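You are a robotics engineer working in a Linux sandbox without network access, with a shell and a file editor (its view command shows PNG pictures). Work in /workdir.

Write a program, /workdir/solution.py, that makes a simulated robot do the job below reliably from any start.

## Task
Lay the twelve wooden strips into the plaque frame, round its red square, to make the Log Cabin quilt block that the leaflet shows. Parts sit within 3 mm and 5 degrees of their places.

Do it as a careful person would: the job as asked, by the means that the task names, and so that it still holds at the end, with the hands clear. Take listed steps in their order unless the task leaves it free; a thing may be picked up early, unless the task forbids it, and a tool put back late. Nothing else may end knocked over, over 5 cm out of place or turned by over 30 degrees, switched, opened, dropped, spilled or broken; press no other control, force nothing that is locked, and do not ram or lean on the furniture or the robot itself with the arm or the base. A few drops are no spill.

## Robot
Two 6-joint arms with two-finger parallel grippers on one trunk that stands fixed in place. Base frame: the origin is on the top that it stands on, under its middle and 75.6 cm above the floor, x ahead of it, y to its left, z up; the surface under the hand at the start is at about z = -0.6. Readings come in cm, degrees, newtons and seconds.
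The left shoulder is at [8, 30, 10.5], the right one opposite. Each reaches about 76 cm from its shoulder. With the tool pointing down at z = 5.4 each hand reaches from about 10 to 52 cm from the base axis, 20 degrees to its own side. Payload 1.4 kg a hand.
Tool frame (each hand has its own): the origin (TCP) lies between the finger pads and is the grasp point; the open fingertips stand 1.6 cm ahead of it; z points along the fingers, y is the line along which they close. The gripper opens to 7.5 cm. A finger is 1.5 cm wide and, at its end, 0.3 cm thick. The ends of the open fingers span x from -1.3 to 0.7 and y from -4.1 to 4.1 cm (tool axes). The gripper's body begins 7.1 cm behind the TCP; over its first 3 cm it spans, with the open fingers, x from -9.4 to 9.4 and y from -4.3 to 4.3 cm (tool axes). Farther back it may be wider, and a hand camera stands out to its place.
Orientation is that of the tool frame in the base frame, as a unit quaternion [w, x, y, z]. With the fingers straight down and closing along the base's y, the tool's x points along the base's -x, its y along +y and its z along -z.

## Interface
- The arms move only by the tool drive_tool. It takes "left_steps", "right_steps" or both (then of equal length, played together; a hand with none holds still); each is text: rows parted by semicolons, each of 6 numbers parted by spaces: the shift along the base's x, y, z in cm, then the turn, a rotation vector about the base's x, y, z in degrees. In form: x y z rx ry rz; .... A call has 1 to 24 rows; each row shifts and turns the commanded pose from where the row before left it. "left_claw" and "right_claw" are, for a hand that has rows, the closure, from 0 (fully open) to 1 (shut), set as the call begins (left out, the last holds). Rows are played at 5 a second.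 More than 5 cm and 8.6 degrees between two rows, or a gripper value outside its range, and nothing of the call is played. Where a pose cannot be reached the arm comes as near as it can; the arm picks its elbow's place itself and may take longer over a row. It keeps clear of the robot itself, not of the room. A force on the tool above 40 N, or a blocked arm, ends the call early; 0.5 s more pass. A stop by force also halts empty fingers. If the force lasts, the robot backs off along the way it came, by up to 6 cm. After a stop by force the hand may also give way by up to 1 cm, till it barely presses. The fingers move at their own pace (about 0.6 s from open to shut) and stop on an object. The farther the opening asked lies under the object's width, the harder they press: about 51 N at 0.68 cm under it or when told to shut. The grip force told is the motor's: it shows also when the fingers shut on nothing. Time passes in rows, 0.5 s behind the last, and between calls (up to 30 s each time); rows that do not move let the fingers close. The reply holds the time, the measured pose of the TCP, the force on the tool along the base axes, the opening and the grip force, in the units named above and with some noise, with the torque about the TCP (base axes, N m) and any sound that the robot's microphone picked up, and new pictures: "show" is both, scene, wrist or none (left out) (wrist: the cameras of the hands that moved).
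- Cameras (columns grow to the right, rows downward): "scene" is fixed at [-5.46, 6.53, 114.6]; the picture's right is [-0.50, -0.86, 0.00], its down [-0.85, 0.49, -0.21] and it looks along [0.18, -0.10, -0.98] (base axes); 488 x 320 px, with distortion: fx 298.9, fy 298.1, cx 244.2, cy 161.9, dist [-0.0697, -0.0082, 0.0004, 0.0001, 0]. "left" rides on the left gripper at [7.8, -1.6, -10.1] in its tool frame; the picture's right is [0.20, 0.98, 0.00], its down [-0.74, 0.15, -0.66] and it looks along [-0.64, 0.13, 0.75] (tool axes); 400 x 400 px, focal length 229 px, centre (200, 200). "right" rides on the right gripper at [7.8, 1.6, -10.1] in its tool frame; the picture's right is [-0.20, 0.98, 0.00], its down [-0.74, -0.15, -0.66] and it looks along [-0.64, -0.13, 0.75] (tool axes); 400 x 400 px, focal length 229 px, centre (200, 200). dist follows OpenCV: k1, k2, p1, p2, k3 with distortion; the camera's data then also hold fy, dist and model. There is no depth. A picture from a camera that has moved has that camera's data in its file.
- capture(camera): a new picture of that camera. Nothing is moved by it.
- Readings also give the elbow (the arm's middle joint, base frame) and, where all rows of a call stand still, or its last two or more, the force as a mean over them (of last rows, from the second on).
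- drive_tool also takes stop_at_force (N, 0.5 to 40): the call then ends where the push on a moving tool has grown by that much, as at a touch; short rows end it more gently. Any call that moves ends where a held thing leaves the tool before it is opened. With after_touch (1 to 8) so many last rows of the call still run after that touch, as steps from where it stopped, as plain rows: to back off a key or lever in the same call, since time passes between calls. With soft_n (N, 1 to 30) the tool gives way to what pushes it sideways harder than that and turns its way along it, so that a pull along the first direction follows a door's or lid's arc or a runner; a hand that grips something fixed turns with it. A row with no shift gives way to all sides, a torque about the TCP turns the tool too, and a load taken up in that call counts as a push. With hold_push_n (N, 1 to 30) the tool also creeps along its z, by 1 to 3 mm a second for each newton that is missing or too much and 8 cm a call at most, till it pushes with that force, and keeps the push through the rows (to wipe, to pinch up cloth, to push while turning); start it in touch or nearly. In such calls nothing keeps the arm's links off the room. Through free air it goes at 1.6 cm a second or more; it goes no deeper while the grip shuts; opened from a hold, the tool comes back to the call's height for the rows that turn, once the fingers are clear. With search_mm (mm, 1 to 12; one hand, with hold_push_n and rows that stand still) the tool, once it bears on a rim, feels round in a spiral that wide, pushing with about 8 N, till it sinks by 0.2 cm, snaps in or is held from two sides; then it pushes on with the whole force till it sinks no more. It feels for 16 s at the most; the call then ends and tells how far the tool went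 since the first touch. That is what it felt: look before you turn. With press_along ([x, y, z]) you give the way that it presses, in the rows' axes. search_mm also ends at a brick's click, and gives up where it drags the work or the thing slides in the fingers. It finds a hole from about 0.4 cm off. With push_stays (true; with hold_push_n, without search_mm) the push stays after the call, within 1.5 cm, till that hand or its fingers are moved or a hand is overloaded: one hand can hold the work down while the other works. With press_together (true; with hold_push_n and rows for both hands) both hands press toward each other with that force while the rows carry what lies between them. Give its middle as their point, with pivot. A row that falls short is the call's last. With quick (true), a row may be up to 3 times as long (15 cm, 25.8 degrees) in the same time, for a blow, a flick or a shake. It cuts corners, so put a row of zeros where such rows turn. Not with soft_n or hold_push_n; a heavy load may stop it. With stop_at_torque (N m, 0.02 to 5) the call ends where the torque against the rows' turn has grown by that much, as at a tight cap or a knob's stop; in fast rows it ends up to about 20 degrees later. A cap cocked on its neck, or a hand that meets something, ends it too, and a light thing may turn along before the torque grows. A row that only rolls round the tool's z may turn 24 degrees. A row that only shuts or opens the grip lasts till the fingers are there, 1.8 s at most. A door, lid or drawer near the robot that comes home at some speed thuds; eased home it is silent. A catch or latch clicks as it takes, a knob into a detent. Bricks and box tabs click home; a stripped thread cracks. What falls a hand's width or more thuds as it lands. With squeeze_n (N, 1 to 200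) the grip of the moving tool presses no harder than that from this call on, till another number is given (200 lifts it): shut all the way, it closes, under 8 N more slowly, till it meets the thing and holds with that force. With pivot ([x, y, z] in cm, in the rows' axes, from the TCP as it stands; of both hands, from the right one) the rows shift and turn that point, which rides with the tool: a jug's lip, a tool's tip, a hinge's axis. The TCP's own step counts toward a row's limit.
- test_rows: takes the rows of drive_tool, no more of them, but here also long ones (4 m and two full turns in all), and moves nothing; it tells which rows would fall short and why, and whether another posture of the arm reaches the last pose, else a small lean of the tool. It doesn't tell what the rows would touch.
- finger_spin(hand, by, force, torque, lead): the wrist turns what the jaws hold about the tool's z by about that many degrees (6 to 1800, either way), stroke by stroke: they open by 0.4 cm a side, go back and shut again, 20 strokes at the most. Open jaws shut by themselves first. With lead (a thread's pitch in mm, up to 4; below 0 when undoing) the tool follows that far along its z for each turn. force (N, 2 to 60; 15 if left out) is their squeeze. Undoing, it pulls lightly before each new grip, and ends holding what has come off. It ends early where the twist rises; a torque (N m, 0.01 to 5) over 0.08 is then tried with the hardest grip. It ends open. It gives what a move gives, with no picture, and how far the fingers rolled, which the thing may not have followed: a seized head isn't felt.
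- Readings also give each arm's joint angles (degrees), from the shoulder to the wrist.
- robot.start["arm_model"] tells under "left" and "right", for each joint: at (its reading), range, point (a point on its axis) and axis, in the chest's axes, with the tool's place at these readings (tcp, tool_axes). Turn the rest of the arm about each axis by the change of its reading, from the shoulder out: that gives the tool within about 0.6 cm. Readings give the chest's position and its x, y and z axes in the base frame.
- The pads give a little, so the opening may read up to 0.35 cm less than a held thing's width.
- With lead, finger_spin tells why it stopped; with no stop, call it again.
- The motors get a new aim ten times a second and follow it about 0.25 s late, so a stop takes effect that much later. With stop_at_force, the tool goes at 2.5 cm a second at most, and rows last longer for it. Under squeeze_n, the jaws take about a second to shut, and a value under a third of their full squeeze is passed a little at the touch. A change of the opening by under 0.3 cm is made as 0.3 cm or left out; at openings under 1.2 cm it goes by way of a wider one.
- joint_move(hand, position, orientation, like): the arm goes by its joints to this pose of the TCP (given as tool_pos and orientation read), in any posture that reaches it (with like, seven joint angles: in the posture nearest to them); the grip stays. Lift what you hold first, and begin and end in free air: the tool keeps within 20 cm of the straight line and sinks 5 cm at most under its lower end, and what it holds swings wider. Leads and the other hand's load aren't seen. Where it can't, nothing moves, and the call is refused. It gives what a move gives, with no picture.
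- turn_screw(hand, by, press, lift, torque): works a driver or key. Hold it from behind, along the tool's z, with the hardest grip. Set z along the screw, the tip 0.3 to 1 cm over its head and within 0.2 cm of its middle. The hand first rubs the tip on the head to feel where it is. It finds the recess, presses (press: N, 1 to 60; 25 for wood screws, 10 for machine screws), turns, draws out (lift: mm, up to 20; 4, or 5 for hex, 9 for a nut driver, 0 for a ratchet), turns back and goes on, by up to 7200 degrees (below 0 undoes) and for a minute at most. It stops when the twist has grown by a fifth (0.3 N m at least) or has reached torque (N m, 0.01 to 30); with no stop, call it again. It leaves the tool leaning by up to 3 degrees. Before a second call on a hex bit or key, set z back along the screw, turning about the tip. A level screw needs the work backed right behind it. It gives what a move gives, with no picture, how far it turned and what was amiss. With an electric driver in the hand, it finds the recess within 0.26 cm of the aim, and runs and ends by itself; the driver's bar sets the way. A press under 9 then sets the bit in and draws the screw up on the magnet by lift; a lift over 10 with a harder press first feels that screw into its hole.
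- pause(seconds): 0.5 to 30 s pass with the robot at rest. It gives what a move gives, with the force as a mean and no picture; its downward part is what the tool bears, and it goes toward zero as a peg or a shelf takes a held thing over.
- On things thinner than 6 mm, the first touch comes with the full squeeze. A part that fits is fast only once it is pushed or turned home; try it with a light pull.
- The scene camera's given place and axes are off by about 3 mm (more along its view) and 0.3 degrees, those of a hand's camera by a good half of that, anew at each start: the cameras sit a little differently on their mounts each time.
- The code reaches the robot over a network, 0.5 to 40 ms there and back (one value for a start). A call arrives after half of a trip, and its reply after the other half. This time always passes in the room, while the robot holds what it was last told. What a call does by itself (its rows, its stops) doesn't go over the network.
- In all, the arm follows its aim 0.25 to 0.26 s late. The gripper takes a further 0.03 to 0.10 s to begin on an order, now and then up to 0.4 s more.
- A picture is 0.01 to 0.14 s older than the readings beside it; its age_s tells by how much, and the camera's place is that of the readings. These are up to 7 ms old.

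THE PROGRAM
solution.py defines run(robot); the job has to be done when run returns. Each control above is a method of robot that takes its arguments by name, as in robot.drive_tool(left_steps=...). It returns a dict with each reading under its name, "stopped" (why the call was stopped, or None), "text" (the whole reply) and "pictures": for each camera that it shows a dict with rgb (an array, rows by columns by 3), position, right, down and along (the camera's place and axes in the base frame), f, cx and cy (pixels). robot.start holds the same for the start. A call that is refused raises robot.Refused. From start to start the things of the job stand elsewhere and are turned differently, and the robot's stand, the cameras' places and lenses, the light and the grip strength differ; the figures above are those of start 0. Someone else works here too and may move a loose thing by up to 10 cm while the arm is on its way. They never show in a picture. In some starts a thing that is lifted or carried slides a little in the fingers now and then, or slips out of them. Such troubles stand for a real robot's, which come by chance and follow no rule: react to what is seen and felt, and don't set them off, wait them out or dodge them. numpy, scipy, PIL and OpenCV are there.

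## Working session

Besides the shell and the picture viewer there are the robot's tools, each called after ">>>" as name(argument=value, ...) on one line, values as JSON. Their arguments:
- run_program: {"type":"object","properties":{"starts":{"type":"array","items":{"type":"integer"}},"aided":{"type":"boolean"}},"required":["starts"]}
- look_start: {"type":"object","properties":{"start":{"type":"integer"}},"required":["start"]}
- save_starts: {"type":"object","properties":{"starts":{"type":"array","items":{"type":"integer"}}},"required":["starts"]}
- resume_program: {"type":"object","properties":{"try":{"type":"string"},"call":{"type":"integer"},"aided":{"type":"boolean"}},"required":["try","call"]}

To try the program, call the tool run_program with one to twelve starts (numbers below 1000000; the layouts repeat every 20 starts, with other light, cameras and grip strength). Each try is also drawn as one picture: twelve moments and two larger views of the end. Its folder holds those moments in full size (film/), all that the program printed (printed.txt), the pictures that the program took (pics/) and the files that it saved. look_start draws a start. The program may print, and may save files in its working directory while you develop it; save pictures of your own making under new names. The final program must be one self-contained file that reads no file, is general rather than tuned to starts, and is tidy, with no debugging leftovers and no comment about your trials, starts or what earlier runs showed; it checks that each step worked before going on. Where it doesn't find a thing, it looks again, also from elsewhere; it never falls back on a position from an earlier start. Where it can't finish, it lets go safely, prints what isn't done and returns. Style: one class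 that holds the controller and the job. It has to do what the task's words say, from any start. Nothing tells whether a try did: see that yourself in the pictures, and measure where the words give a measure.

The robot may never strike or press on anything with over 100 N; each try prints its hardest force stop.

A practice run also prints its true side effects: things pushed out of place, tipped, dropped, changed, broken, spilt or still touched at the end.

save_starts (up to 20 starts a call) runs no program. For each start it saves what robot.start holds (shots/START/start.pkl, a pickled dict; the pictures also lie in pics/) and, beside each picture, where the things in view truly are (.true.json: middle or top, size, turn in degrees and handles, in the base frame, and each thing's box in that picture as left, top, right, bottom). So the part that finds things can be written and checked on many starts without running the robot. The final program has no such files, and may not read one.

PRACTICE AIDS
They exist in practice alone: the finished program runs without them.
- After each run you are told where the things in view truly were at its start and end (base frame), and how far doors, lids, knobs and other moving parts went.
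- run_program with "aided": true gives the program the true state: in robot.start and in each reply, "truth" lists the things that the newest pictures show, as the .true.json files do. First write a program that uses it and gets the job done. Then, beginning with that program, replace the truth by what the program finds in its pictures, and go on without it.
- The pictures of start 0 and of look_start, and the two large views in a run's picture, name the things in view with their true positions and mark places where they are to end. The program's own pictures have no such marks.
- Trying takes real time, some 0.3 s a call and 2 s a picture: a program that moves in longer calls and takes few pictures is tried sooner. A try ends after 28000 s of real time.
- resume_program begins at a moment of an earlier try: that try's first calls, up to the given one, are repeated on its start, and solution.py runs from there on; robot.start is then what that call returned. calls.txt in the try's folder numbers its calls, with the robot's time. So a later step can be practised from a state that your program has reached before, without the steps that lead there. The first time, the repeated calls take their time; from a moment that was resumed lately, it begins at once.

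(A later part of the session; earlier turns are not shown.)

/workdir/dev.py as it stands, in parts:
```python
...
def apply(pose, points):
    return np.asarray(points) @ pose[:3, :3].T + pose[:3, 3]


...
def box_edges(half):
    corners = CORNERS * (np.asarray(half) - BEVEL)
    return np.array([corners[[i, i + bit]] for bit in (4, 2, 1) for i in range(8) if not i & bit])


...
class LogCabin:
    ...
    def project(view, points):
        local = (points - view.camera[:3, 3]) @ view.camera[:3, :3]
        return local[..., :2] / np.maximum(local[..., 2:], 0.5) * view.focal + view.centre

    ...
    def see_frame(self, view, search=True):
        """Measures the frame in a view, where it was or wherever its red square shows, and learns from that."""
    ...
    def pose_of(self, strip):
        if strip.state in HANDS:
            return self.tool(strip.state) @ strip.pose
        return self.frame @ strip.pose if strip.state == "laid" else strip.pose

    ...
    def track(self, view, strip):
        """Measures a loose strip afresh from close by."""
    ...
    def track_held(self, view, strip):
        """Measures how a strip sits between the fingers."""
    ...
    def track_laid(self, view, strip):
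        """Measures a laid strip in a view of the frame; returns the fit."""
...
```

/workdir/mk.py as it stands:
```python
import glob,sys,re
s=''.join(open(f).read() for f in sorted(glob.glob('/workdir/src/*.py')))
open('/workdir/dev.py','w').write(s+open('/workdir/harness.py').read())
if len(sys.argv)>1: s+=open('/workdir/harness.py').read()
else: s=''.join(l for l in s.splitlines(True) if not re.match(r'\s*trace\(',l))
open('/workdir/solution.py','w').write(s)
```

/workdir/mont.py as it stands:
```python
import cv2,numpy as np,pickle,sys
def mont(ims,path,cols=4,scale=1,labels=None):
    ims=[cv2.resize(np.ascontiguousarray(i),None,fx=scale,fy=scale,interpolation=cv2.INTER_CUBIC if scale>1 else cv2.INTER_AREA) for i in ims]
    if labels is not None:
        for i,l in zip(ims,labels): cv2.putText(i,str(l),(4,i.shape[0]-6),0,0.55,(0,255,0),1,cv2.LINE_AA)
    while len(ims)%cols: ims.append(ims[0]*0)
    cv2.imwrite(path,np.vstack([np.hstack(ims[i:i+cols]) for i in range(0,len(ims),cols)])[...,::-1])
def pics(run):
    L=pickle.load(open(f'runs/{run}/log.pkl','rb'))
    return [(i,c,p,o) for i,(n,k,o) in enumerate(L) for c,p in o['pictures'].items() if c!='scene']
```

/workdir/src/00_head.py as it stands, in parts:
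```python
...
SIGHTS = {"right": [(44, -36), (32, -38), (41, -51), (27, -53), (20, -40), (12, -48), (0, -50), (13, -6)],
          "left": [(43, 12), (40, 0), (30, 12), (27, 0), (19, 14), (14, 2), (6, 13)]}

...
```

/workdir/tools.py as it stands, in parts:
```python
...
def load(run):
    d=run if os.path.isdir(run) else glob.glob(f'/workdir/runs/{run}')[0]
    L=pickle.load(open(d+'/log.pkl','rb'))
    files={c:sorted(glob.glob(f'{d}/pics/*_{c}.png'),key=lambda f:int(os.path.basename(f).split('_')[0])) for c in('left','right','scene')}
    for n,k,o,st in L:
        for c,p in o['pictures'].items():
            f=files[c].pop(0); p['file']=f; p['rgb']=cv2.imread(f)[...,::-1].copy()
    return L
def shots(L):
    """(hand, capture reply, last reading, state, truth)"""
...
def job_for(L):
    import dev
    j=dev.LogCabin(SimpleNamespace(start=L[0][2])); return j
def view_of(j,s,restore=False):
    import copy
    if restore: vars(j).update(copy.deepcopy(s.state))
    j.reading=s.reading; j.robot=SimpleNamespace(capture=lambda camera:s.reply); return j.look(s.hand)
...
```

```bash
cd /workdir && sed -i 's/(14, 2), (6, 13)\]/(14, 2), (8, 13)]/' src/00_head.py && python3 mk.py dbg
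```

```text
(no output)
```

>>> run_program(starts=[0,5,10], aided=true)

```text
start 0: the program ran to its end; ended at 253 s after 176 calls; force stops 0; side effects: none; picture: runs/006_start0/film.png
truly, at the start (base frame, cm): plaque frame middle [23.7, -18.2, 1.1], turned -94.0 degrees; short cream strip middle [21.9, 9.0, 1.1], turned -21.0 degrees; long cream strip middle [17.4, -43.2, 1.1], turned -126.0 degrees; short teal strip middle [2.5, 9.8, 0.3], turned 32.0 degrees; long teal strip middle [-2.3, -49.2, 0.3], turned 83.0 degrees; short yellow strip middle [34.8, -33.9, 0.8], turned -171.0 degrees; long yellow strip middle [36.7, 2.7, 1.1], turned -6.0 degrees; short blue strip middle [16.9, -36.5, 1.1], turned -6.0 degrees; long blue strip middle [30.8, -43.9, 1.1], turned -6.0 degrees; short orange strip middle [22.2, 4.2, 1.1], turned -6.0 degrees; long orange strip middle [30.2, -51.7, 1.1], turned 0.0 degrees; short purple strip middle [33.7, -3.0, 1.1], turned -6.0 degrees; long purple strip middle [33.7, 9.1, 1.1], turned -6.0 degrees; doll quilt middle [40.9, 25.3, 1.5], its own corners [[38.6, 29.2, -0.5], [30.9, 16.7, 0.7], [46.0, 15.9, -0.5], [43.3, 34.0, 0.0]], 28% lying open; second strip board middle [24.2, -43.3, -0.2], turned -96.0 degrees; first strip board middle [28.8, 3.5, -0.2], turned -96.0 degrees
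truly, at the end (base frame, cm): plaque frame middle [23.7, -18.2, 1.1], turned -94.0 degrees; short cream strip middle [23.5, -20.6, 1.9], turned -5.0 degrees; long cream strip middle [21.1, -19.2, 1.9], turned -94.0 degrees; short teal strip middle [22.5, -15.7, 1.9], turned -4.0 degrees; long teal strip middle [26.1, -18.4, 1.9], turned -94.0 degrees; short yellow strip middle [34.8, -33.9, 0.8], turned -171.0 degrees; long yellow strip middle [36.7, 2.7, 1.1], turned -6.0 degrees; short blue strip middle [16.9, -36.5, 1.1], turned -6.0 degrees; long blue strip middle [30.8, -43.9, 1.1], turned -6.0 degrees; short orange strip middle [22.2, 4.2, 1.1], turned -6.0 degrees; long orange strip middle [30.2, -51.7, 1.1], turned 0.0 degrees; short purple strip middle [33.7, -3.0, 1.1], turned -6.0 degrees; long purple strip middle [33.7, 9.1, 1.1], turned -6.0 degrees; doll quilt middle [40.9, 25.3, 1.5], its own corners [[38.6, 29.2, -0.5], [30.9, 16.7, 0.7], [46.0, 15.9, -0.5], [43.3, 34.0, 0.0]], 28% lying open; second strip board middle [24.2, -43.3, -0.2], turned -96.0 degrees; log cabin leaflet middle [52.2, -20.8, 12.7], turned -94.0 degrees

start 5: the program ran to its end; ended at 271 s after 200 calls; force stops 0; side effects: none; picture: runs/006_start5/film.png
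truly, at the start (base frame, cm): plaque frame middle [37.6, -12.2, 0.9], turned -87.0 degrees; short cream strip middle [24.6, 3.1, 0.9], turned 7.0 degrees; long cream strip middle [30.6, -37.5, 0.9], turned 7.0 degrees; short teal strip middle [15.5, 10.7, 0.1], turned 13.0 degrees; long teal strip middle [19.6, -42.9, 0.1], turned 179.0 degrees; short yellow strip middle [49.3, -29.2, 0.9], turned 7.0 degrees; long yellow strip middle [43.2, 11.3, 0.9], turned 7.0 degrees; short blue strip middle [37.6, -32.3, 0.9], turned 101.0 degrees; long blue strip middle [41.8, -45.4, 0.9], turned 98.0 degrees; short orange strip middle [28.7, 9.6, 0.9], turned 7.0 degrees; long orange strip middle [49.9, -45.0, 0.9], turned -49.0 degrees; short purple strip middle [41.5, 5.1, 0.9], turned 7.0 degrees; long purple strip middle [38.9, 16.9, 0.9], turned 7.0 degrees; doll quilt middle [42.5, 34.3, 1.4], its own corners [[39.4, 37.6, -0.6], [34.6, 23.7, 0.6], [49.5, 26.2, -0.6], [42.9, 43.3, -0.2]], 28% lying open; second strip board middle [40.9, -36.3, -0.3], turned -83.0 degrees; first strip board middle [35.4, 10.4, -0.3], turned -83.0 degrees
truly, at the end (base frame, cm): plaque frame middle [37.6, -12.2, 0.9], turned -87.0 degrees; short cream strip middle [37.8, -14.8, 1.7], turned -87.0 degrees; long cream strip middle [35.3, -13.8, 1.7], turned 94.0 degrees; short teal strip middle [36.2, -9.9, 1.7], turned 4.0 degrees; long teal strip middle [40.1, -12.1, 1.7], turned -87.0 degrees; short yellow strip middle [49.3, -29.2, 0.9], turned 7.0 degrees; long yellow strip middle [43.2, 11.3, 0.9], turned 7.0 degrees; short blue strip middle [37.6, -32.3, 0.9], turned 101.0 degrees; long blue strip middle [41.8, -45.4, 0.9], turned 98.0 degrees; short orange strip middle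 [28.7, 9.6, 0.9], turned 7.0 degrees; long orange strip middle [49.9, -45.0, 0.9], turned -49.0 degrees; short purple strip middle [41.5, 5.1, 0.9], turned 7.0 degrees; long purple strip middle [38.9, 16.9, 0.9], turned 7.0 degrees; second strip board middle [40.9, -36.3, -0.3], turned -83.0 degrees; doll quilt middle [42.5, 34.3, 1.4], its own corners [[39.4, 37.6, -0.6], [34.6, 23.7, 0.6], [49.5, 26.2, -0.6], [42.9, 43.3, -0.2]], 28% lying open; first strip board middle [35.4, 10.4, -0.3], turned -83.0 degrees

start 10: the program ran to its end; ended at 366 s after 325 calls; force stops 0; side effects: none; picture: runs/006_start10/film.png
truly, at the start (base frame, cm): plaque frame middle [36.4, -16.5, 1.5], turned -88.0 degrees; short cream strip middle [31.9, 0.2, 1.5], turned 21.0 degrees; long cream strip middle [35.0, -52.6, 0.7], turned -31.0 degrees; short teal strip middle [14.7, 16.7, 0.7], turned -88.0 degrees; short yellow strip middle [45.2, -35.4, 1.5], turned -1.0 degrees; long yellow strip middle [44.7, 5.6, 1.5], turned -1.0 degrees; short blue strip middle [28.2, -35.1, 1.5], turned -1.0 degrees; long blue strip middle [37.8, -40.2, 1.5], turned -9.0 degrees; short orange strip middle [27.5, 13.1, 1.5], turned 111.0 degrees; long orange strip middle [41.3, -47.4, 1.5], turned -1.0 degrees; short purple strip middle [42.2, -0.4, 1.5], turned -1.0 degrees; long purple strip middle [41.1, 11.6, 1.5], turned -1.0 degrees; doll quilt middle [47.1, 28.5, 2.0], its own corners [[44.5, 32.1, 0.0], [37.8, 19.0, 1.2], [52.9, 19.5, 0.0], [48.7, 37.3, 0.4]], 28% lying open; second strip board middle [36.0, -41.3, 0.3], turned -91.0 degrees; log cabin leaflet middle [61.8, -18.2, 13.1], turned -91.0 degrees; first strip board middle [36.8, 5.7, 0.3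], turned -91.0 degrees
truly, at the end (base frame, cm): plaque frame middle [36.4, -16.5, 1.5], turned -88.0 degrees; short cream strip middle [36.5, -18.9, 2.3], turned 93.0 degrees; long cream strip middle [34.0, -17.8, 2.3], turned 92.0 degrees; short teal strip middle [14.7, 16.7, 0.7], turned -88.0 degrees; short yellow strip middle [45.2, -35.4, 1.5], turned -1.0 degrees; long yellow strip middle [44.7, 5.6, 1.5], turned -1.0 degrees; short blue strip middle [28.2, -35.1, 1.5], turned -1.0 degrees; long blue strip middle [37.8, -40.2, 1.5], turned -9.0 degrees; short orange strip middle [27.5, 13.1, 1.5], turned 111.0 degrees; long orange strip middle [41.3, -47.4, 1.5], turned -1.0 degrees; short purple strip middle [42.2, -0.4, 1.5], turned -1.0 degrees; long purple strip middle [41.1, 11.6, 1.5], turned -1.0 degrees; second strip board middle [36.0, -41.3, 0.3], turned -91.0 degrees; doll quilt middle [47.1, 28.5, 2.0], its own corners [[44.5, 32.1, 0.0], [37.8, 19.0, 1.2], [52.9, 19.5, 0.0], [48.7, 37.3, 0.4]], 28% lying open; first strip board middle [36.8, 5.7, 0.3], turned -91.0 degrees; log cabin leaflet middle [61.8, -18.2, 13.1], turned -91.0 degrees
Not done: short teal
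```

```bash
cd /workdir && head -120 runs/006_start0/trace.txt | cut -c1-220; tail -1 runs/006_start0/trace.txt; echo; grep -n "short teal" runs/006_start10/trace.txt | head -12 | cut -c1-200
```

```text
[c3 p0] mount right 0.96043617 [-0.08  0.04 -0.03]
[c6 p1] mount left 0.9347743 [-0.13  0.05  0.22]
[c9 p2] frame right 0.93871295 331 [ 23.78 -18.09  -0.6   -3.07] [ 0.    0.   -0.   -0.01 -0.01  0.  ] <[23.7, -18.2, 1.1] y-94.0 t0>
[c11 p3] frame right 0.87725276 275 [ 23.69 -17.92  -0.57  -5.04] [ 0.05  0.02  0.04  0.33 -0.05  0.03] <[23.7, -18.2, 1.1] y-94.0 t0>
[c13 p4] frame right 0.9180568 285 [ 23.66 -17.99  -0.58  -5.18] [ 0.01 -0.05 -0.02 -0.12 -0.01 -0.07] <[23.7, -18.2, 1.1] y-94.0 t0>
[c15 p5] frame right 0.8828264 290 [ 23.62 -17.96  -0.58  -5.14] [-0.02  0.05  0.03  0.14  0.06  0.02] <[23.7, -18.2, 1.1] y-94.0 t0>
[c17 p6] frame right 0.9226795 321 [ 23.63 -17.96  -0.58  -5.16] [-0.    0.    0.    0.05  0.04 -0.03] <[23.7, -18.2, 1.1] y-94.0 t0>
[c20 p7] frame left 0.8923208 148 [ 23.57 -18.09  -0.53  -5.06] [-0.01 -0.01  0.01  0.02  0.02  0.  ] <[23.7, -18.2, 1.1] y-94.0 t0>
[c22 p8] frame left 0.91216516 92 [ 23.49 -18.07  -0.53  -4.78] [-0.03 -0.04 -0.04 -0.06  0.08 -0.12] <[23.7, -18.2, 1.1] y-94.0 t0>
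[c54 p23] survey short cream loose 1.10 [21.77  9.74  1.67] <[21.9, 9.0, 1.1] y-21.0 t0>
[c54 p23] survey long cream loose 1.12 [ 16.42 -43.28   1.46] <[17.4, -43.2, 1.1] y-126.0 t0>
[c54 p23] survey short teal loose 0.86 [ 2.47 10.11  0.56] <[2.5, 9.8, 0.3] y32.0 t0>
[c54 p23] survey long teal loose 0.99 [ -3.35 -49.22   1.17] <[-2.3, -49.2, 0.3] y83.0 t0>
[c54 p23] survey short yellow lost 0.71 [ 34.32 -34.05   0.66] <[34.8, -33.9, 0.8] y-171.0 t15>
[c54 p23] survey long yellow loose 1.11 [36.61  3.06  0.76] <[36.7, 2.7, 1.1] y-6.0 t0>
[c54 p23] survey short blue lost 0.48 [ 16.36 -36.75   0.47] <[16.9, -36.5, 1.1] y-6.0 t0>
[c54 p23] survey long blue loose 1.03 [ 30.27 -44.13   0.94] <[30.8, -43.9, 1.1] y-6.0 t0>
[c54 p23] survey short orange loose 1.02 [22.15  4.26  1.16] <[22.2, 4.2, 1.1] y-6.0 t0>
[c54 p23] survey long orange loose 0.91 [ 29.37 -51.92   1.48] <[30.2, -51.7, 1.1] y0.0 t0>
[c54 p23] survey short purple loose 1.11 [33.78 -2.45  1.28] <[33.7, -3.0, 1.1] y-6.0 t0>
[c54 p23] survey long purple loose 0.92 [33.69  9.4   0.82] <[33.7, 9.1, 1.1] y-6.0 t0>
[c54 p23] STEP short cream loose
[c54 p23] grip short cream right 0.70 4.40 [62.15 31.68 84.83 57.77 89.15 82.5 ] 10.42
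[c56 p24] track short cream 0.88 0.87 46 2 [ 0.04 -0.2   0.44 -5.19  1.89 -1.45] [21.81  9.54  2.1 ] 0.26 <[21.9, 9.0, 1.1] y-21.0 t0>
[c56 p24] grip short cream right 0.70 4.40 [62.32 36.53 75.74 67.46 89.98 84.08] 11.13
[c58 p25] track short cream 0.87 0.87 54 2 [-0.04  0.02  0.11 -0.3   0.18 -0.77] [21.77  9.56  2.21] 0.09 <[21.9, 9.0, 1.1] y-21.0 t0>
[c58 p25] grip short cream right 0.00 4.40 [62.36 36.73 75.18 68.17 89.97 84.89] 11.07
[c60 p25]   settle [-0.08  0.04 -1.42  0.16  0.23  0.22] -> [-0.16 -0.04 -0.25 -0.48 -0.    0.21]
[c61 p25]   settle [-0.16 -0.04 -0.25 -0.48 -0.    0.21] -> [-0.01  0.03 -0.05 -0.13 -0.07  0.22]
[c62 p25] closed short cream 2.27 [-0.01 -0.    0.04  0.13  0.07 -0.1 ] [-0.1, -0.2, 0.7]
[c63 p25] STEP short cream right
[c65 p26] held short cream 0.86 0.86035925 35 [ 0.09  0.05  0.18 -0.81 -0.94  0.17] [0.07 0.05 2.07] 2.27
[c65 p26] frame right 0.93991196 308 [ 23.53 -18.09  -0.55  -4.67] [ 0.01 -0.01 -0.08 -0.27  0.09  0.02] <[23.7, -18.2, 1.1] y-94.0 t0>
[c65 p26] hover short cream bite 0.45 [ 0.15  0.84  3.27 -0.95  0.97 -0.4 ]
[c66 p26]   settle [ 0.18  0.05 -2.53 -0.87  1.04  0.4 ] -> [ 0.06  0.07 -0.16 -0.56  0.35 -0.05]
[c67 p26]   settle [ 0.06  0.07 -0.16 -0.56  0.35 -0.05] -> [ 0.07  0.06  0.15 -0.01 -0.36  0.07]
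[c68 p26]   settle [ 0.07  0.06  0.15 -0.01 -0.36  0.07] -> [ 0.08  0.05  0.1   0.11 -0.26 -0.04]
[c70 p27] held short cream 0.81 0.85762703 35 [-0.03 -0.01  0.06  0.04  0.16 -0.01] [0.04 0.05 2.13] 2.27
[c70 p27] frame right 0.9464033 293 [ 23.5  -18.04  -0.55  -4.54] [-0.03  0.04 -0.04 -0.23  0.04  0.06] <[23.7, -18.2, 1.1] y-94.0 t0>
[c70 p27] slid short cream [-0.18 -0.05  0.82  0.07 -0.14  0.1 ] [0.3, -1.8, -0.1]
[c72 p28] held short cream 0.82 0.86479306 35 [-0.02 -0.01  0.04 -0.21 -0.02 -0.04] [0.02 0.04 2.16] 2.27
[c72 p28] frame right 0.941627 290 [ 23.5  -18.    -0.56  -4.48] [ 0.    0.03 -0.04 -0.14 -0.02  0.03] <[23.7, -18.2, 1.1] y-94.0 t0>
[c72 p28] slid short cream [-0.09 -0.03  0.7  -0.08  0.16 -0.36] [0.8, 0.1, 0.3]
[c73 p28] release short cream [-0.04 -0.05  0.62  0.38  0.17  0.1 ] [-0.1, -0.9, 0.2]
[c75 p28] STEP short cream laid
[c77 p29] frame right 0.93165445 313 [ 23.44 -18.04  -0.58  -4.55] [-0.04 -0.02  0.03  0.17  0.04 -0.03] <[23.7, -18.2, 1.1] y-94.0 t0>
[c77 p29] laid short cream 0.77 0.7672167 38 2 [-0.1  -0.01  0.    0.    0.01 -0.94] free 0.79 0.7925244 [-0.04 -0.07  0.16 -0.44  0.89 -0.58] <[23.5, -20.6, 1.9] y-5.0 t0>
[c77 p29] STEP long cream loose
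[c77 p29] grip long cream right 0.70 4.40 [-33.06 -21.73 143.9   57.58  93.37 -86.15] 7.32
[c79 p30] track long cream 0.97 0.97 66 2 [ 0.32 -0.04 -0.1   2.75 -1.35  0.48] [ 16.73 -43.32   1.36] 0.35 <[17.4, -43.2, 1.1] y-126.0 t0>
[c79 p30] grip long cream right 0.00 4.40 [-35.93 -20.73 142.91  57.91  90.34 -89.5 ] 7.67
[c81 p31] track long cream 0.90 0.85 76 2 [-0.02  0.    0.1  -0.63 -0.11 -0.69] [ 16.71 -43.32   1.46] 0.86 <[17.4, -43.2, 1.1] y-126.0 t0>
[c81 p31] grip long cream right 0.00 4.40 [-35.48 -21.24 143.07  57.82  90.79 -88.36] 7.64
[c83 p31]   settle [-0.05 -0.08 -1.45 -0.22  0.19 -0.28] -> [-0.03  0.04  0.03  0.09  0.09  0.23]
[c84 p31] closed long cream 2.27 [-0.07 -0.07 -0.05 -0.09 -0.09 -0.23] [-0.2, 0.0, 0.4]
[c85 p31] STEP long cream right
[c87 p32] held long cream 0.75 0.8207409 47 [ 0.02  0.01  0.06 -0.26  1.35  0.47] [-0.08  0.01  1.87] 2.27
[c87 p32] frame right 0.8350288 352 [ 23.39 -17.99  -0.6   -4.59] [ 0.01  0.06  0.05  0.51 -0.04  0.04] <[23.7, -18.2, 1.1] y-94.0 t0>
[c87 p32] hover long cream bite 0.66 [-0.22  0.95  3.22  0.04  1.62 -0.66]
[c88 p32]   settle [ 0.16  0.18 -2.26  1.61 -0.17  0.66] -> [ 0.02 -0.01  0.04  0.31  0.05  0.09]
[c90 p33] held long cream 0.93 0.9330512 47 [-0.01  0.01  0.02  0.49  0.11  0.02] [-0.09  0.02  1.89] 2.27
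[c90 p33] frame right 0.92107517 296 [ 23.39 -17.98  -0.6   -4.71] [ 0.01  0.03  0.05  0.43  0.11 -0.05] <[23.7, -18.2, 1.1] y-94.0 t0>
[c90 p33] slid long cream [-0.13  0.08  0.79 -0.18  0.43  0.16] [0.3, -0.5, 0.0]
[c92 p34] held long cream 0.92 0.9207594 47 [ 0.    0.01 -0.    0.08  0.04  0.01] [-0.09  0.03  1.88] 2.27
[c92 p34] frame right 0.9309489 297 [ 23.41 -18.03  -0.59  -4.87] [ 0.01 -0.04  0.07  0.34  0.14 -0.08] <[23.7, -18.2, 1.1] y-94.0 t0>
[c92 p34] slid long cream [ 0.04 -0.09  0.86 -0.18 -0.16  0.19] [-1.1, 0.2, -1.9]
[c93 p34] release long cream [ 0.04 -0.06  0.78 -0.02  0.01  0.03] [-0.7, -0.7, -0.3]
[c95 p34] STEP long cream laid
[c97 p35] frame right 0.8448963 316 [ 23.42 -18.04  -0.59  -4.78] [0.01 0.01 0.06 0.45 0.14 0.04] <[23.7, -18.2, 1.1] y-94.0 t0>
[c97 p35] laid long cream 0.89 0.89437234 67 2 [ 0.24  0.18  0.01  0.01 -0.01  4.42] free 0.93 0.9303585 [0.16 0.22 0.19 0.38 0.41 4.28] <[21.0, -19.0, 1.9] y-90.0 t0>
[c97 p35] NUDGE long cream [0.53 1.05 0.  ] [ 0 -1  0] 1.11 True
[c99 p35]   settle [ 0.22  0.14 -2.58  0.12 -0.26  0.16] -> [ 0.04 -0.01  0.05  0.12 -0.09  0.16]
[c104 p36] frame right 0.84011626 329 [ 23.45 -18.07  -0.58  -4.8 ] [ 0.02 -0.01  0.03  0.57  0.02 -0.01] <[23.7, -18.2, 1.1] y-94.0 t0>
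[c104 p36] laid long cream 0.92 0.9237018 67 2 [ 0.21 -0.06  0.01  0.01 -0.01  0.11] free 0.95 0.9513316 [ 0.15 -0.02  0.16  0.64  0.18 -0.13] <[21.2, -19.0, 1.9] y-94.0 t0>
[c104 p36] STEP short teal loose
[c104 p36] grip short teal left 7.20 4.40 [ 78.04 -24.65 150.2   39.81  53.7  -64.33] 1.51
[c107 p37] track short teal 0.79 0.77 74 2 [-0.22 -0.26 -0.14 -1.5   0.93  0.02] [2.25 9.86 0.41] 0.52 <[2.5, 9.8, 0.3] y32.0 t0>
[c107 p37] grip short teal left 7.66 4.40 [ 77.68 -25.16 151.48  37.77  52.43 -64.33] 1.27
[c109 p38] track short teal 0.71 0.71 71 2 [ 0.26  0.13  0.15  0.15 -0.98  0.25] [2.51 9.99 0.56] 0.58 <[2.5, 9.8, 0.3] y32.0 t0>
[c109 p38] grip short teal left 6.50 4.40 [ 77.78 -25.91 151.18  38.71  53.48 -64.25] 1.52
[c111 p38]   settle [ 0.09  0.08 -1.5   0.39 -0.32  0.18] -> [ 0.11 -0.01 -0.07  0.14 -0.23  0.27]
[c112 p38] closed short teal 2.27 [-0.06  0.    0.04  0.09  0.08 -0.08] [-0.7, 0.2, 0.3]
[c113 p38] STEP short teal left
[c113 p38] set down short teal [11.    4.98  1.97] [ 74.26 -24.19 154.53  10.73  79.96 -12.18]
[c115 p39] held short teal 0.40 0.7874447 42 [-0.05 -0.01  0.13 -1.13 -0.26 -0.02] [ 0.3  -0.01  2.07] 2.27
[c116 p39]   !! {'left hand out of reach, approached as far as the arm can': "row 4 (row 4: the arm would meet the robot's body; short by 0.5 cm and 0.0 degrees)"}
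[c116 p39] let go [ 0.14 -0.07  1.25  0.17 -0.6   0.8 ] [-0.8, -0.7, -0.4]
[c118 p39] STEP short teal loose
[c118 p39] grip short teal right 0.70 4.40 [82.7  27.48 91.27 61.01 90.57 -8.1 ] 2.88
[c121 p40] track short teal 0.73 0.69 66 2 [-0.01  0.24 -0.41  0.21  0.4   1.47] [11.16  4.18  1.1 ] 0.44 <[11.3, 3.8, 0.3] y92.0 t0>
[c121 p40] grip short teal right 0.00 4.40 [82.73 28.01 91.39 60.18 90.14 -9.55] 2.87
[c123 p41] track short teal 0.81 0.79 76 2 [-0.11  0.02  0.04  0.2   0.06 -0.24] [11.04  4.2   1.14] 0.61 <[11.3, 3.8, 0.3] y92.0 t0>
[c123 p41] grip short teal right 0.00 4.40 [82.83 27.81 91.56 60.02 90.06 -9.2 ] 2.78
[c125 p41]   settle [-0.08 -0.04 -1.38 -0.31  0.19 -0.13] -> [ 0.01  0.01  0.06  0.26  0.12 -0.29]
[c126 p41] closed short teal 2.30 [-0.08 -0.02 -0.12 -0.27  0.2   0.29] [0.1, 0.1, -0.1]
[c127 p41] STEP short teal right
[c129 p42] held short teal 0.78 0.8114 48 [-0.02  0.    0.03  0.14 -0.74  0.15] [-0.05  0.    1.76] 2.30
[c129 p42] frame right 0.9275276 347 [ 23.46 -18.09  -0.59  -4.92] [ 0.01 -0.01  0.01  0.16 -0.11 -0.04] <[23.7, -18.2, 1.1] y-94.0 t0>
[c129 p42] hover short teal bite 0.74 [-0.11  0.98  3.49  0.05 -0.82  0.71]
[c130 p42]   settle [ 0.12 -0.18 -2.46  0.02  0.82 -0.7 ] -> [-0.05  0.06 -0.14 -0.45  0.5   0.56]
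[c131 p42]   settle [-0.05  0.06 -0.14 -0.45  0.5   0.56] -> [ 0.08  0.06  0.26  0.32 -0.45  0.22]
[c132 p42]   settle [ 0.08  0.06  0.26  0.32 -0.45  0.22] -> [-0.02  0.02  0.12  0.21 -0.33  0.11]
[c134 p43] held short teal 0.84 0.8354123 48 [ 0.03  0.01 -0.05  0.13  0.28  0.  ] [-0.02  0.01  1.71] 2.30
[c134 p43] frame right 0.960669 332 [ 23.42 -18.09  -0.57  -4.89] [-0.03 -0.01  0.03  0.1   0.    0.02] <[23.7, -18.2, 1.1] y-94.0 t0>
[c134 p43] slid short teal [ 0.18  0.12  1.24  0.1  -0.09 -0.2 ] [1.4, 0.3, 0.1]
[c136 p44] held short teal 0.82 0.8215715 48 [ 0.01  0.   -0.01  0.2   0.11 -0.04] [-0.01  0.01  1.7 ] 2.30
[c136 p44] frame right 0.94743043 335 [ 23.41 -18.1   -0.57  -4.84] [-0.01 -0.01 -0.    0.08 -0.05  0.02] <[23.7, -18.2, 1.1] y-94.0 t0>
[c136 p44] slid short teal [ 0.   -0.04  1.12  0.16 -0.14  0.15] [0.0, 0.7, 0.2]
[c137 p44] release short teal [-0.01 -0.05  1.01  0.15  0.08  0.14] [-0.7, 0.2, -0.3]
[c139 p44] STEP short teal laid
[c141 p45] frame right 0.8997421 320 [ 23.4  -18.06  -0.57  -4.7 ] [-0.01  0.03  0.07  0.11 -0.03  0.06] <[23.7, -18.2, 1.1] y-94.0 t0>
[c141 p45] laid short teal 0.84 0.8368609 68 2 [-0.07  0.24  0.    0.01 -0.01  0.9 ] free 0.84 0.8392509 [-0.07  0.25  0.03  1.   -0.53  1.06] <[22.5, -15.4, 1.9] y-3.0 t0>
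[c141 p45] NUDGE short teal [0.11 1.05 0.  ] [ 0 -1  0] 1.03 True
[c143 p45]   settle [ 0.08 -0.19 -2.74 -0.29  0.    0.27] -> [ 0.07 -0.05  0.13  0.28 -0.13 -0.08]
[c148 p46] frame right 0.8920765 325 [ 23.4  -18.02  -0.56  -4.67] [ 0.    0.03  0.07 -0.03 -0.04  0.01] <[23.7, -18.2, 1.1] y-94.0 t0>
[c148 p46] laid short teal 0.80 0.7972384 69 2 [-0.1  -0.11  0.01  0.01 -0.01  0.74] free 0.82 0.8190077 [-0.14 -0.08  0.11  1.17  0.    0.78] <[22.5, -15.7, 1.9] y-4.0 t0>
[c148 p46] STEP long teal loose
[c148 p46] grip long teal right 0.70 4.40 [-111.58   -1.88  128.29   51.01   91.63  -14.78] 6.03
[c151 p47] track long teal 0.73 0.71 92 2 [-0.02  0.37  0.05  1.49 -2.06 -0.53] [ -3.37 -48.85   1.22] 0.51 <[-2.3, -49.2, 0.3] y83.0 t0>
[c151 p47] grip long teal right 0.00 4.40 [-113.01   -0.4   126.95   53.     90.27  -15.64] 6.15
[c176 p54] real 169.56 cpu 12.08

12:[c57 p24] survey short teal loose 0.94 [14.55 16.73  0.7 ] <[14.7, 16.7, 0.7] y-88.0 t0>
77:[c113 p37] STEP short teal loose
78:[c113 p37] grip short teal right 1.70 4.40 [ 80.15  45.15  63.56  58.14  88.29 -12.7 ] 3.55
79:[c115 p38] track short teal 0.84 0.83 71 2 [ 0.27  0.18  0.45 -2.8   1.48 -1.31] [14.82 16.91  1.15] 0.58 <[14.7, 16.7, 0.7] y-88.0 t0>
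80:[c115 p38] grip short teal right 1.00 4.40 [ 79.47  50.03  53.75  66.06  87.48 -11.89] 3.44
82:[c117 p39] track short teal 0.80 0.78 76 2 [-0.02 -0.06  0.08  0.08 -0.13  0.52] [14.8  16.85  1.23] 0.58 <[14.7, 16.7, 0.7] y-88.0 t0>
83:[c117 p39] grip short teal right 1.00 4.40 [ 79.54  49.67  54.22  65.86  87.51 -12.35] 3.50
86:[c120 p39] STEP short teal loose
87:[c120 p39] grip short teal right 1.00 4.40 [ 79.54  49.67  54.22  65.86  87.51 -12.35] 3.50
88:[c122 p40] track short teal 0.83 0.80 74 2 [-0.    0.06 -0.03 -0.03  0.14 -0.28] [14.8  16.91  1.2 ] 0.63 <[14.7, 16.7, 0.7] y-88.0 t0>
89:[c122 p40] grip short teal right 1.00 4.40 [ 79.49  49.93  53.82  66.04  87.42 -12.1 ] 3.46
91:[c124 p41] track short teal 0.81 0.79 76 2 [ 0.15 -0.02 -0.01  0.05 -0.12  0.25] [14.95 16.89  1.19] 0.61 <[14.7, 16.7, 0.7] y-88.0 t0>
```

```bash
cd /workdir && sed -n 84,85p runs/006_start10/trace.txt | cut -c1-300; grep -h -E "release|\] laid|hover" runs/006_start*/trace.txt | cut -c1-120; python3 - <<'E'
from tools import *
S=shots(load('006_start0'))
ids=[24,25,26,28,29,34,35,38,39,44,45,53]
mont([S[i-0].rgb[:300] for i in ids],'v/a.png',4,1,ids)
E
```

```text
[c118 p39]   !! {'right hand out of reach, approached as far as the arm can': 'row 2 (row 2: the arm would meet the other arm; short by 0.4 cm and 0.0 degrees)'}
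[c119 p39]   !! {'right hand out of reach, approached as far as the arm can': 'row 1 (row 1: the arm would meet the other arm; short by 0.6 cm and 0.0 degrees)'}
[c65 p26] hover short cream bite 0.45 [ 0.15  0.84  3.27 -0.95  0.97 -0.4 ]
[c73 p28] release short cream [-0.04 -0.05  0.62  0.38  0.17  0.1 ] [-0.1, -0.9, 0.2]
[c77 p29] laid short cream 0.77 0.7672167 38 2 [-0.1  -0.01  0.    0.    0.01 -0.94] free 0.79 0.7925244 [-0.04 -0.07  0
[c87 p32] hover long cream bite 0.66 [-0.22  0.95  3.22  0.04  1.62 -0.66]
[c93 p34] release long cream [ 0.04 -0.06  0.78 -0.02  0.01  0.03] [-0.7, -0.7, -0.3]
[c97 p35] laid long cream 0.89 0.89437234 67 2 [ 0.24  0.18  0.01  0.01 -0.01  4.42] free 0.93 0.9303585 [0.16 0.22 0.19
[c104 p36] laid long cream 0.92 0.9237018 67 2 [ 0.21 -0.06  0.01  0.01 -0.01  0.11] free 0.95 0.9513316 [ 0.15 -0.02  0
[c129 p42] hover short teal bite 0.74 [-0.11  0.98  3.49  0.05 -0.82  0.71]
[c137 p44] release short teal [-0.01 -0.05  1.01  0.15  0.08  0.14] [-0.7, 0.2, -0.3]
[c141 p45] laid short teal 0.84 0.8368609 68 2 [-0.07  0.24  0.    0.01 -0.01  0.9 ] free 0.84 0.8392509 [-0.07  0.25  0
[c148 p46] laid short teal 0.80 0.7972384 69 2 [-0.1  -0.11  0.01  0.01 -0.01  0.74] free 0.82 0.8190077 [-0.14 -0.08  0
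[c160 p49] hover long teal bite 0.85 [-0.13  0.92  3.54  1.41  1.83 -0.09]
[c171 p53] release long teal [ 0.01 -0.02  0.86  0.05  0.02  0.03] [0.8, 0.4, 0.3]
[c175 p54] laid long teal 0.71 0.7270816 70 2 [-0.01  0.01  0.    0.   -0.   -0.22] free 0.74 0.7387393 [ 0.04 -0.02  0.
[c68 p27] hover short cream bite 0.67 [-0.03  0.89  3.15 -0.89  1.47  0.01]
[c73 p28] release short cream [-0.18 -0.07  0.72  0.34  0.14 -0.26] [1.2, 0.5, -0.9]
[c77 p29] laid short cream 0.86 0.85853237 46 2 [0.08 0.38 0.   0.   0.   4.02] free 0.88 0.8757712 [ 0.15  0.33  0.19 -
[c86 p30] laid short cream 0.83 0.829731 39 2 [ 0.06 -0.06  0.    0.    0.   -0.28] free 0.83 0.83139586 [ 0.1  -0.08  0
[c96 p33] hover long cream bite 0.74 [-0.07  0.94  3.58 -1.34 -0.12 -0.5 ]
[c102 p35] release long cream [-0.03  0.03  0.94  0.28  0.05  0.01] [0.9, 0.1, -0.2]
[c106 p36] laid long cream 0.94 0.94420177 68 2 [ 0.34 -0.03  0.01  0.01 -0.01  0.31] free 0.95 0.95230484 [ 0.31 -0.01 
[c113 p37] laid long cream 0.95 0.9548615 71 2 [ 0.05 -0.01  0.    0.01 -0.01 -0.18] free 0.96 0.9631558 [ 0.03 -0.    0
[c69 p28] hover short cream bite 0.61 [-0.34  0.72  2.97  0.18  0.69  0.42]
[c76 p30] release short cream [-0.09  0.05  0.76  0.63 -0.13  0.25] [0.8, 0.7, 0.3]
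[c80 p31] laid short cream 0.62 0.7079622 38 2 [-0.3   0.12  0.    0.    0.01 -4.21] free 0.66 0.7609213 [-0.21  0.08  0
[c91 p34] hover long cream bite 0.58 [ 0.33  0.95  3.2   0.23 -0.35 -1.06]
[c97 p36] release long cream [-0.02 -0.    0.9   0.03  0.06  0.11] [-0.5, 0.3, 0.1]
[c101 p37] laid long cream 0.81 0.806233 66 2 [-0.25 -0.06  0.01  0.01 -0.01  0.65] free 0.87 0.8724745 [-0.36  0.    0.
[c112 p40] hover short teal bite 0.53 [-0.09  1.17  3.51 -0.45  0.07  0.7 ]
[c132 p46] hover short teal bite 0.55 [ 0.14  1.11  3.3   0.   -0.37  0.3 ]
[c139 p48] release short teal [ 0.11  0.03  0.89  0.61 -0.52  0.13] [-1.1, 0.0, -0.1]
[c143 p49] laid short teal 0.79 0.78818226 67 2 [ 0.09 -0.03  0.    0.01 -0.01  0.74] free 0.80 0.8030955 [ 0.08 -0.01  
[c153 p52] hover long teal bite 1.12 [ 0.09  1.07  3.75  1.33  1.08 -0.81]
[c171 p56] hover long teal bite 1.30 [0.03 0.97 3.76 1.18 0.66 0.02]
[c187 p60] hover long teal bite 0.99 [-0.14  0.85  3.58  1.3   1.67 -0.04]
[c195 p63] release long teal [ 0.03 -0.06  1.01  0.18 -0.13  0.11] [1.4, -0.7, 0.9]
[c199 p64] laid long teal 0.44 0.7514997 67 2 [-0.1   0.03  0.    0.    0.   -0.65] free 0.44 0.7508491 [-0.09  0.02  0.
```

View /workdir/v/a.png

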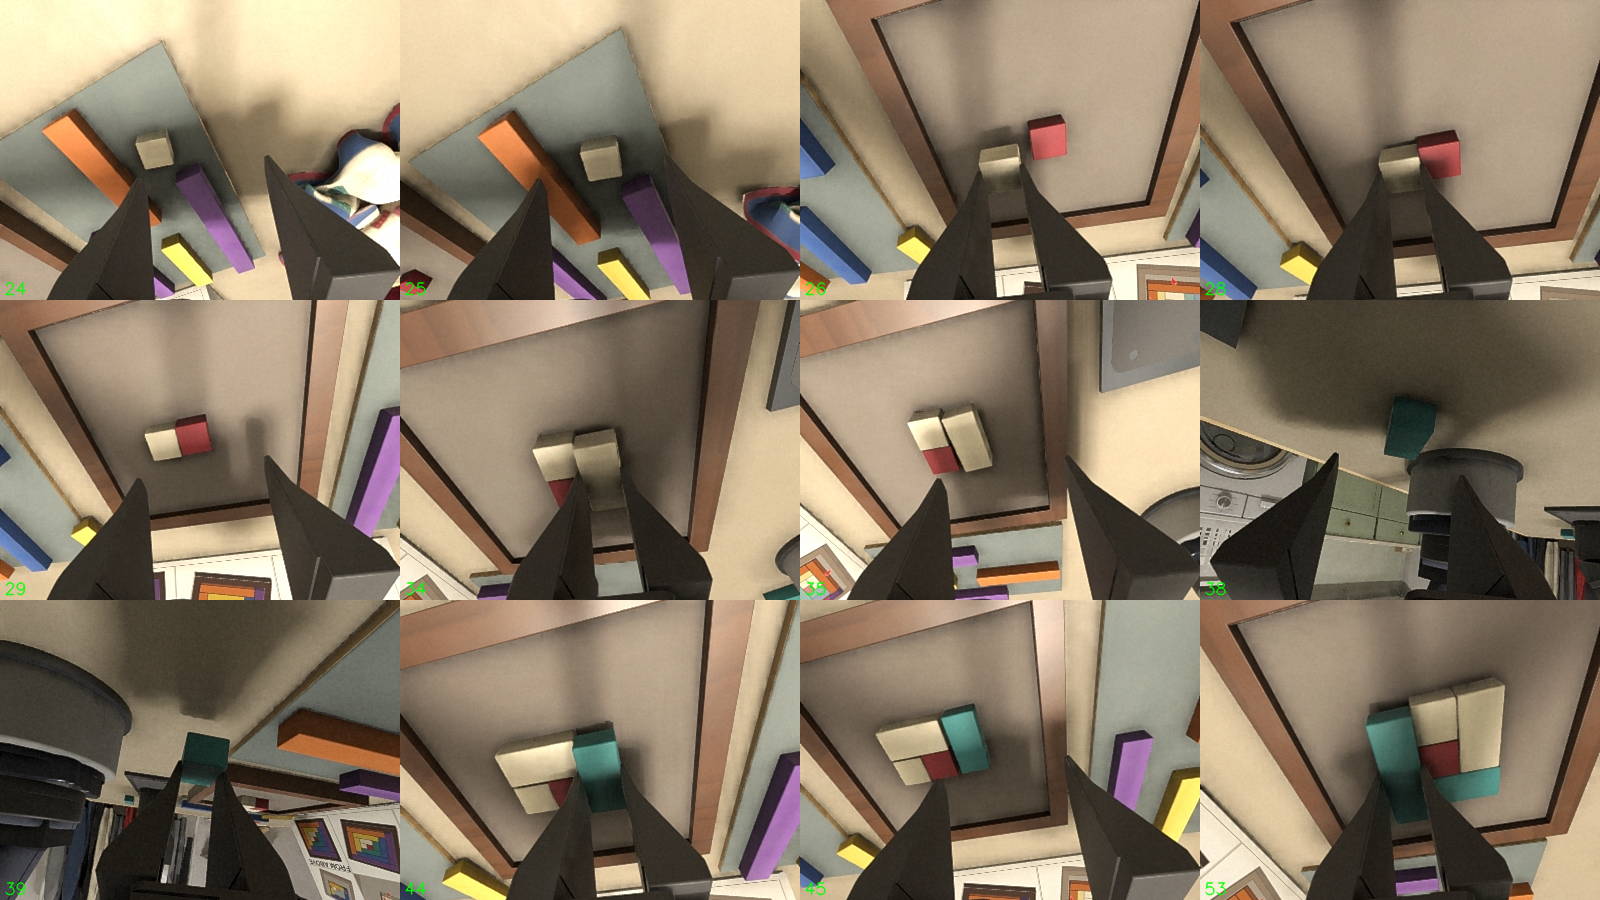

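```bash
cd /workdir && grep -E "long teal|let go" runs/006_start5/trace.txt | grep -v grip | cut -c1-200; cat >> tools.py <<'E'
def crop_fit(j,v,poses,half,size=400,pad=.75):
    import dev
    E=[j.project(v,dev.apply(P,dev.box_edges(half))) for P in poses]; px=E[0].reshape(-1,2)
    c=(px.min(0)+px.max(0))/2; h=max(np.ptp(px,axis=0).max()*pad,30); k=size/2/h
    o=cv2.warpAffine((255*(v.rgb/255)**.7).astype(np.uint8),np.array([[k,0,size/2-k*c[0]],[0,k,size/2-k*c[1]]]),(size,size),flags=cv2.INTER_CUBIC)
    for e,col in zip(E,[(255,0,0),(255,255,0),(255,0,255)]):
        for a,b in (e-c)*k+size/2:
            for t in np.linspace(0,1,int(np.linalg.norm(a-b)/12)+2): cv2.circle(o,tuple((a+t*(b-a)).round().astype(int).tolist()),1,col,-1)
    return o
def after(run,ids,name,size=400):
    """crops of pictures with the strip's pose as estimated right after them"""
    import dev,copy
    L=load(run); S=shots(L); j=job_for(L); out=[]
    for i in ids:
        v=view_of(j,S[i],True); s=[x for x in j.strips if x.name==name][0]
        if s.state=='loose': j.track(v,s)
        elif s.state in dev.HANDS: j.track_held(v,s)
        elif s.state=='laid': j.see_frame(v); s.pose=np.linalg.inv(j.frame)@j.track_laid(v,s).pose
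        out.append(crop_fit(j,v,[j.pose_of(s)],s.half,size))
    return out
E
python3 - <<'E'
from tools import *
import dev; dev.trace=lambda *a:None
ids=[50,51,52,53,54,55,56,60]
mont(after('006_start5',ids,'long teal'),'v/a.png',4,1,ids)
E
```

```text
[c55 p23] survey long teal loose 0.94 [ 18.76 -43.02   0.54] <[19.6, -42.9, 0.1] y179.0 t0>
[c120 p43] let go [ 0.06  0.1   0.1   0.71 -0.06  0.51] [-0.4, -0.1, 1.0]
[c143 p49] STEP long teal loose
[c145 p50] track long teal 0.75 0.75 91 2 [-0.21  0.06 -0.15  1.76 -2.5   0.39] [ 18.55 -42.96   0.39] 0.16 <[19.6, -42.9, 0.1] y179.0 t0>
[c147 p51] track long teal 0.74 0.72 101 2 [ 0.01 -0.03  0.03 -0.17  0.16  0.13] [ 18.55 -42.99   0.42] 0.33 <[19.6, -42.9, 0.1] y179.0 t0>
[c150 p51] closed long teal 2.29 [ 0.06 -0.01 -0.15 -0.02 -0.02  0.21] [0.1, 0.0, 0.6]
[c151 p51] STEP long teal right
[c153 p52] held long teal 0.84 0.8435677 64 [ 0.04  0.05 -0.3   0.79 -0.34  0.29] [0.11 0.05 1.4 ] 2.29
[c153 p52] hover long teal bite 1.12 [ 0.09  1.07  3.75  1.33  1.08 -0.81]
[c153 p52] set down long teal [ 19.03 -17.13   1.6 ] [ 30.72 -13.89 142.28  50.92  89.5   75.43]
[c156 p53] held long teal 0.76 0.7553593 63 [-0.07 -0.04  0.3   0.14  0.93 -0.12] [0.03 0.01 1.71] 2.29
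[c157 p53] let go [-0.01  0.11  0.15  0.47  0.05 -0.23] [-0.8, -0.6, 5.9]
[c159 p53] STEP long teal loose
[c161 p54] track long teal 0.76 0.75 91 2 [ 0.06 -0.02 -0.06 -0.37 -0.02  0.25] [ 19.05 -16.89   0.29] 0.11 <[19.5, -17.2, 0.1] y136.0 t0>
[c163 p55] track long teal 0.86 0.85 101 2 [-0.03 -0.01  0.03 -0.45  0.34 -0.76] [ 19.03 -16.91   0.33] 0.50 <[19.5, -17.2, 0.1] y136.0 t0>
[c167 p55] closed long teal 2.29 [-0.02 -0.05 -0.15 -0.01  0.01  0.02] [0.2, -0.2, 0.2]
[c168 p55] STEP long teal right
[c171 p56] held long teal 0.82 0.81618416 65 [ 0.12  0.06 -0.46  1.29 -0.24  0.05] [0.14 0.06 1.24] 2.29
[c171 p56] hover long teal bite 1.30 [0.03 0.97 3.76 1.18 0.66 0.02]
[c171 p56] set down long teal [ 20.15 -11.08   1.44] [ 44.88   3.65 126.98  48.64  88.92  44.84]
[c173 p57] held long teal 0.75 0.75193965 64 [-0.08 -0.03  0.32 -0.24  0.84 -0.17] [0.06 0.03 1.56] 2.29
[c174 p57] let go [-0.01  0.07  0.24  0.44  0.31 -0.07] [1.7, 0.6, 2.8]
[c176 p57] STEP long teal loose
[c178 p58] track long teal 0.80 0.79 90 2 [   0.07    0.01   -0.2    -0.42    1.28 -179.81] [ 20.06 -10.92   0.24] 0.38 <[20.4, -11.3, 0.1] y-179.0 t0>
[c180 p59] track long teal 0.75 0.75 104 2 [ 0.01 -0.02  0.22 -0.44  0.48  0.04] [ 20.07 -10.94   0.45] 0.44 <[20.4, -11.3, 0.1] y-179.0 t0>
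[c184 p59] closed long teal 2.29 [ 0.12 -0.08 -0.07 -0.07 -0.17 -0.26] [0.4, 1.2, 2.1]
[c185 p59] STEP long teal right
[c187 p60] held long teal 0.84 0.8363509 66 [ 0.09  0.06 -0.25  0.97 -1.    0.28] [0.22 0.06 1.53] 2.29
[c187 p60] hover long teal bite 0.99 [-0.14  0.85  3.58  1.3   1.67 -0.04]
[c190 p61] held long teal 0.41 0.6648276 54 [ 0.27  0.01 -0.13  1.83  5.43  0.98] [0.5  0.07 1.4 ] 2.29
[c190 p61] slid long teal [ 0.55  0.12  0.97  1.43 -5.61 -1.13] [1.4, 1.2, 0.2]
[c192 p62] held long teal 0.71 0.7076568 67 [-0.31 -0.02  0.42 -3.1  -3.7  -1.07] [0.19 0.05 1.82] 2.29
[c192 p62] slid long teal [-0.47 -0.03  0.94 -2.16  3.02  1.26] [1.5, 0.4, 0.7]
[c194 p63] held long teal 0.75 0.7483828 67 [-0.02 -0.01  0.03  0.07  0.06 -0.11] [0.17 0.04 1.85] 2.29
[c194 p63] slid long teal [ 0.02 -0.07  1.25 -0.61  0.88 -0.07] [0.8, 0.7, -0.4]
[c195 p63] release long teal [ 0.03 -0.06  1.01  0.18 -0.13  0.11] [1.4, -0.7, 0.9]
[c197 p63] STEP long teal laid
[c199 p64] laid long teal 0.44 0.7514997 67 2 [-0.1   0.03  0.    0.    0.   -0.65] free 0.44 0.7508491 [-0.09  0.02  0.02 -0.26  0.14 -0.58] <[40.1, -12.1, 1.7] y-87.0 t0>
```

View /workdir/v/a.png

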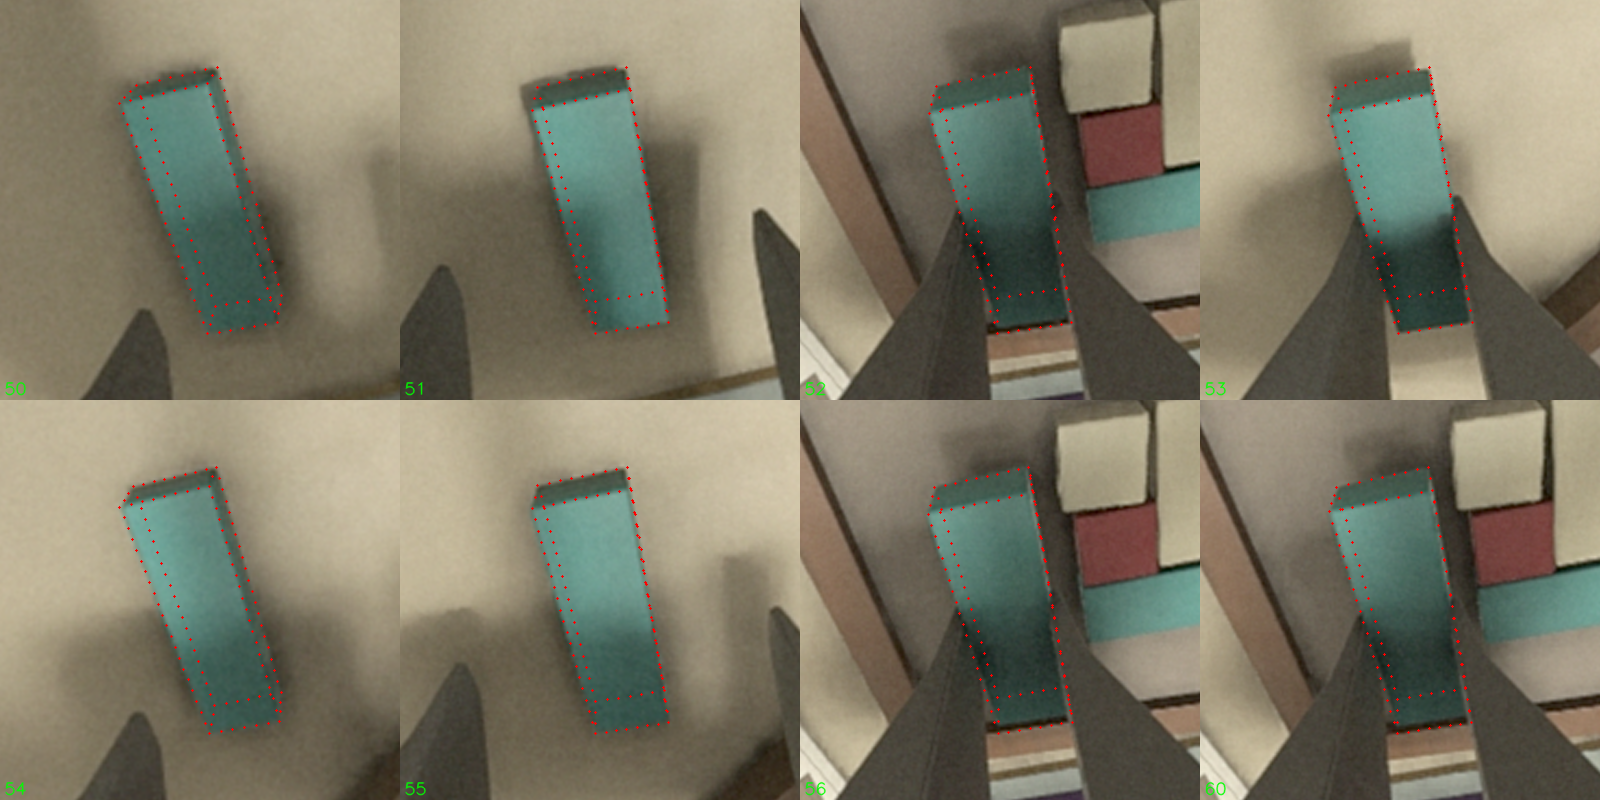

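```bash
cd /workdir && python3 - <<'E'
import pickle,glob
n=0
for f in glob.glob('runs/00[234]*/log.pkl'):
    for e in pickle.load(open(f,'rb')):
        if e[0]=='test_rows' and n<4: n+=1; print(e[1],{k:v for k,v in e[2].items() if k not in('truth','text')})
E
```

```text
{'right_steps': '10 0 0 0 0 0; 10 0 0 0 0 0;10 0 0 0 0 0'} {'stopped': None, 'right hand would fall short': 'row 1, 2, 3 (row 1: joint 4 at its end (1 is at the shoulder); short by 9.4 cm and 0.0 degrees; no clear posture reaches the last pose from here)', 'pictures': {}}
```

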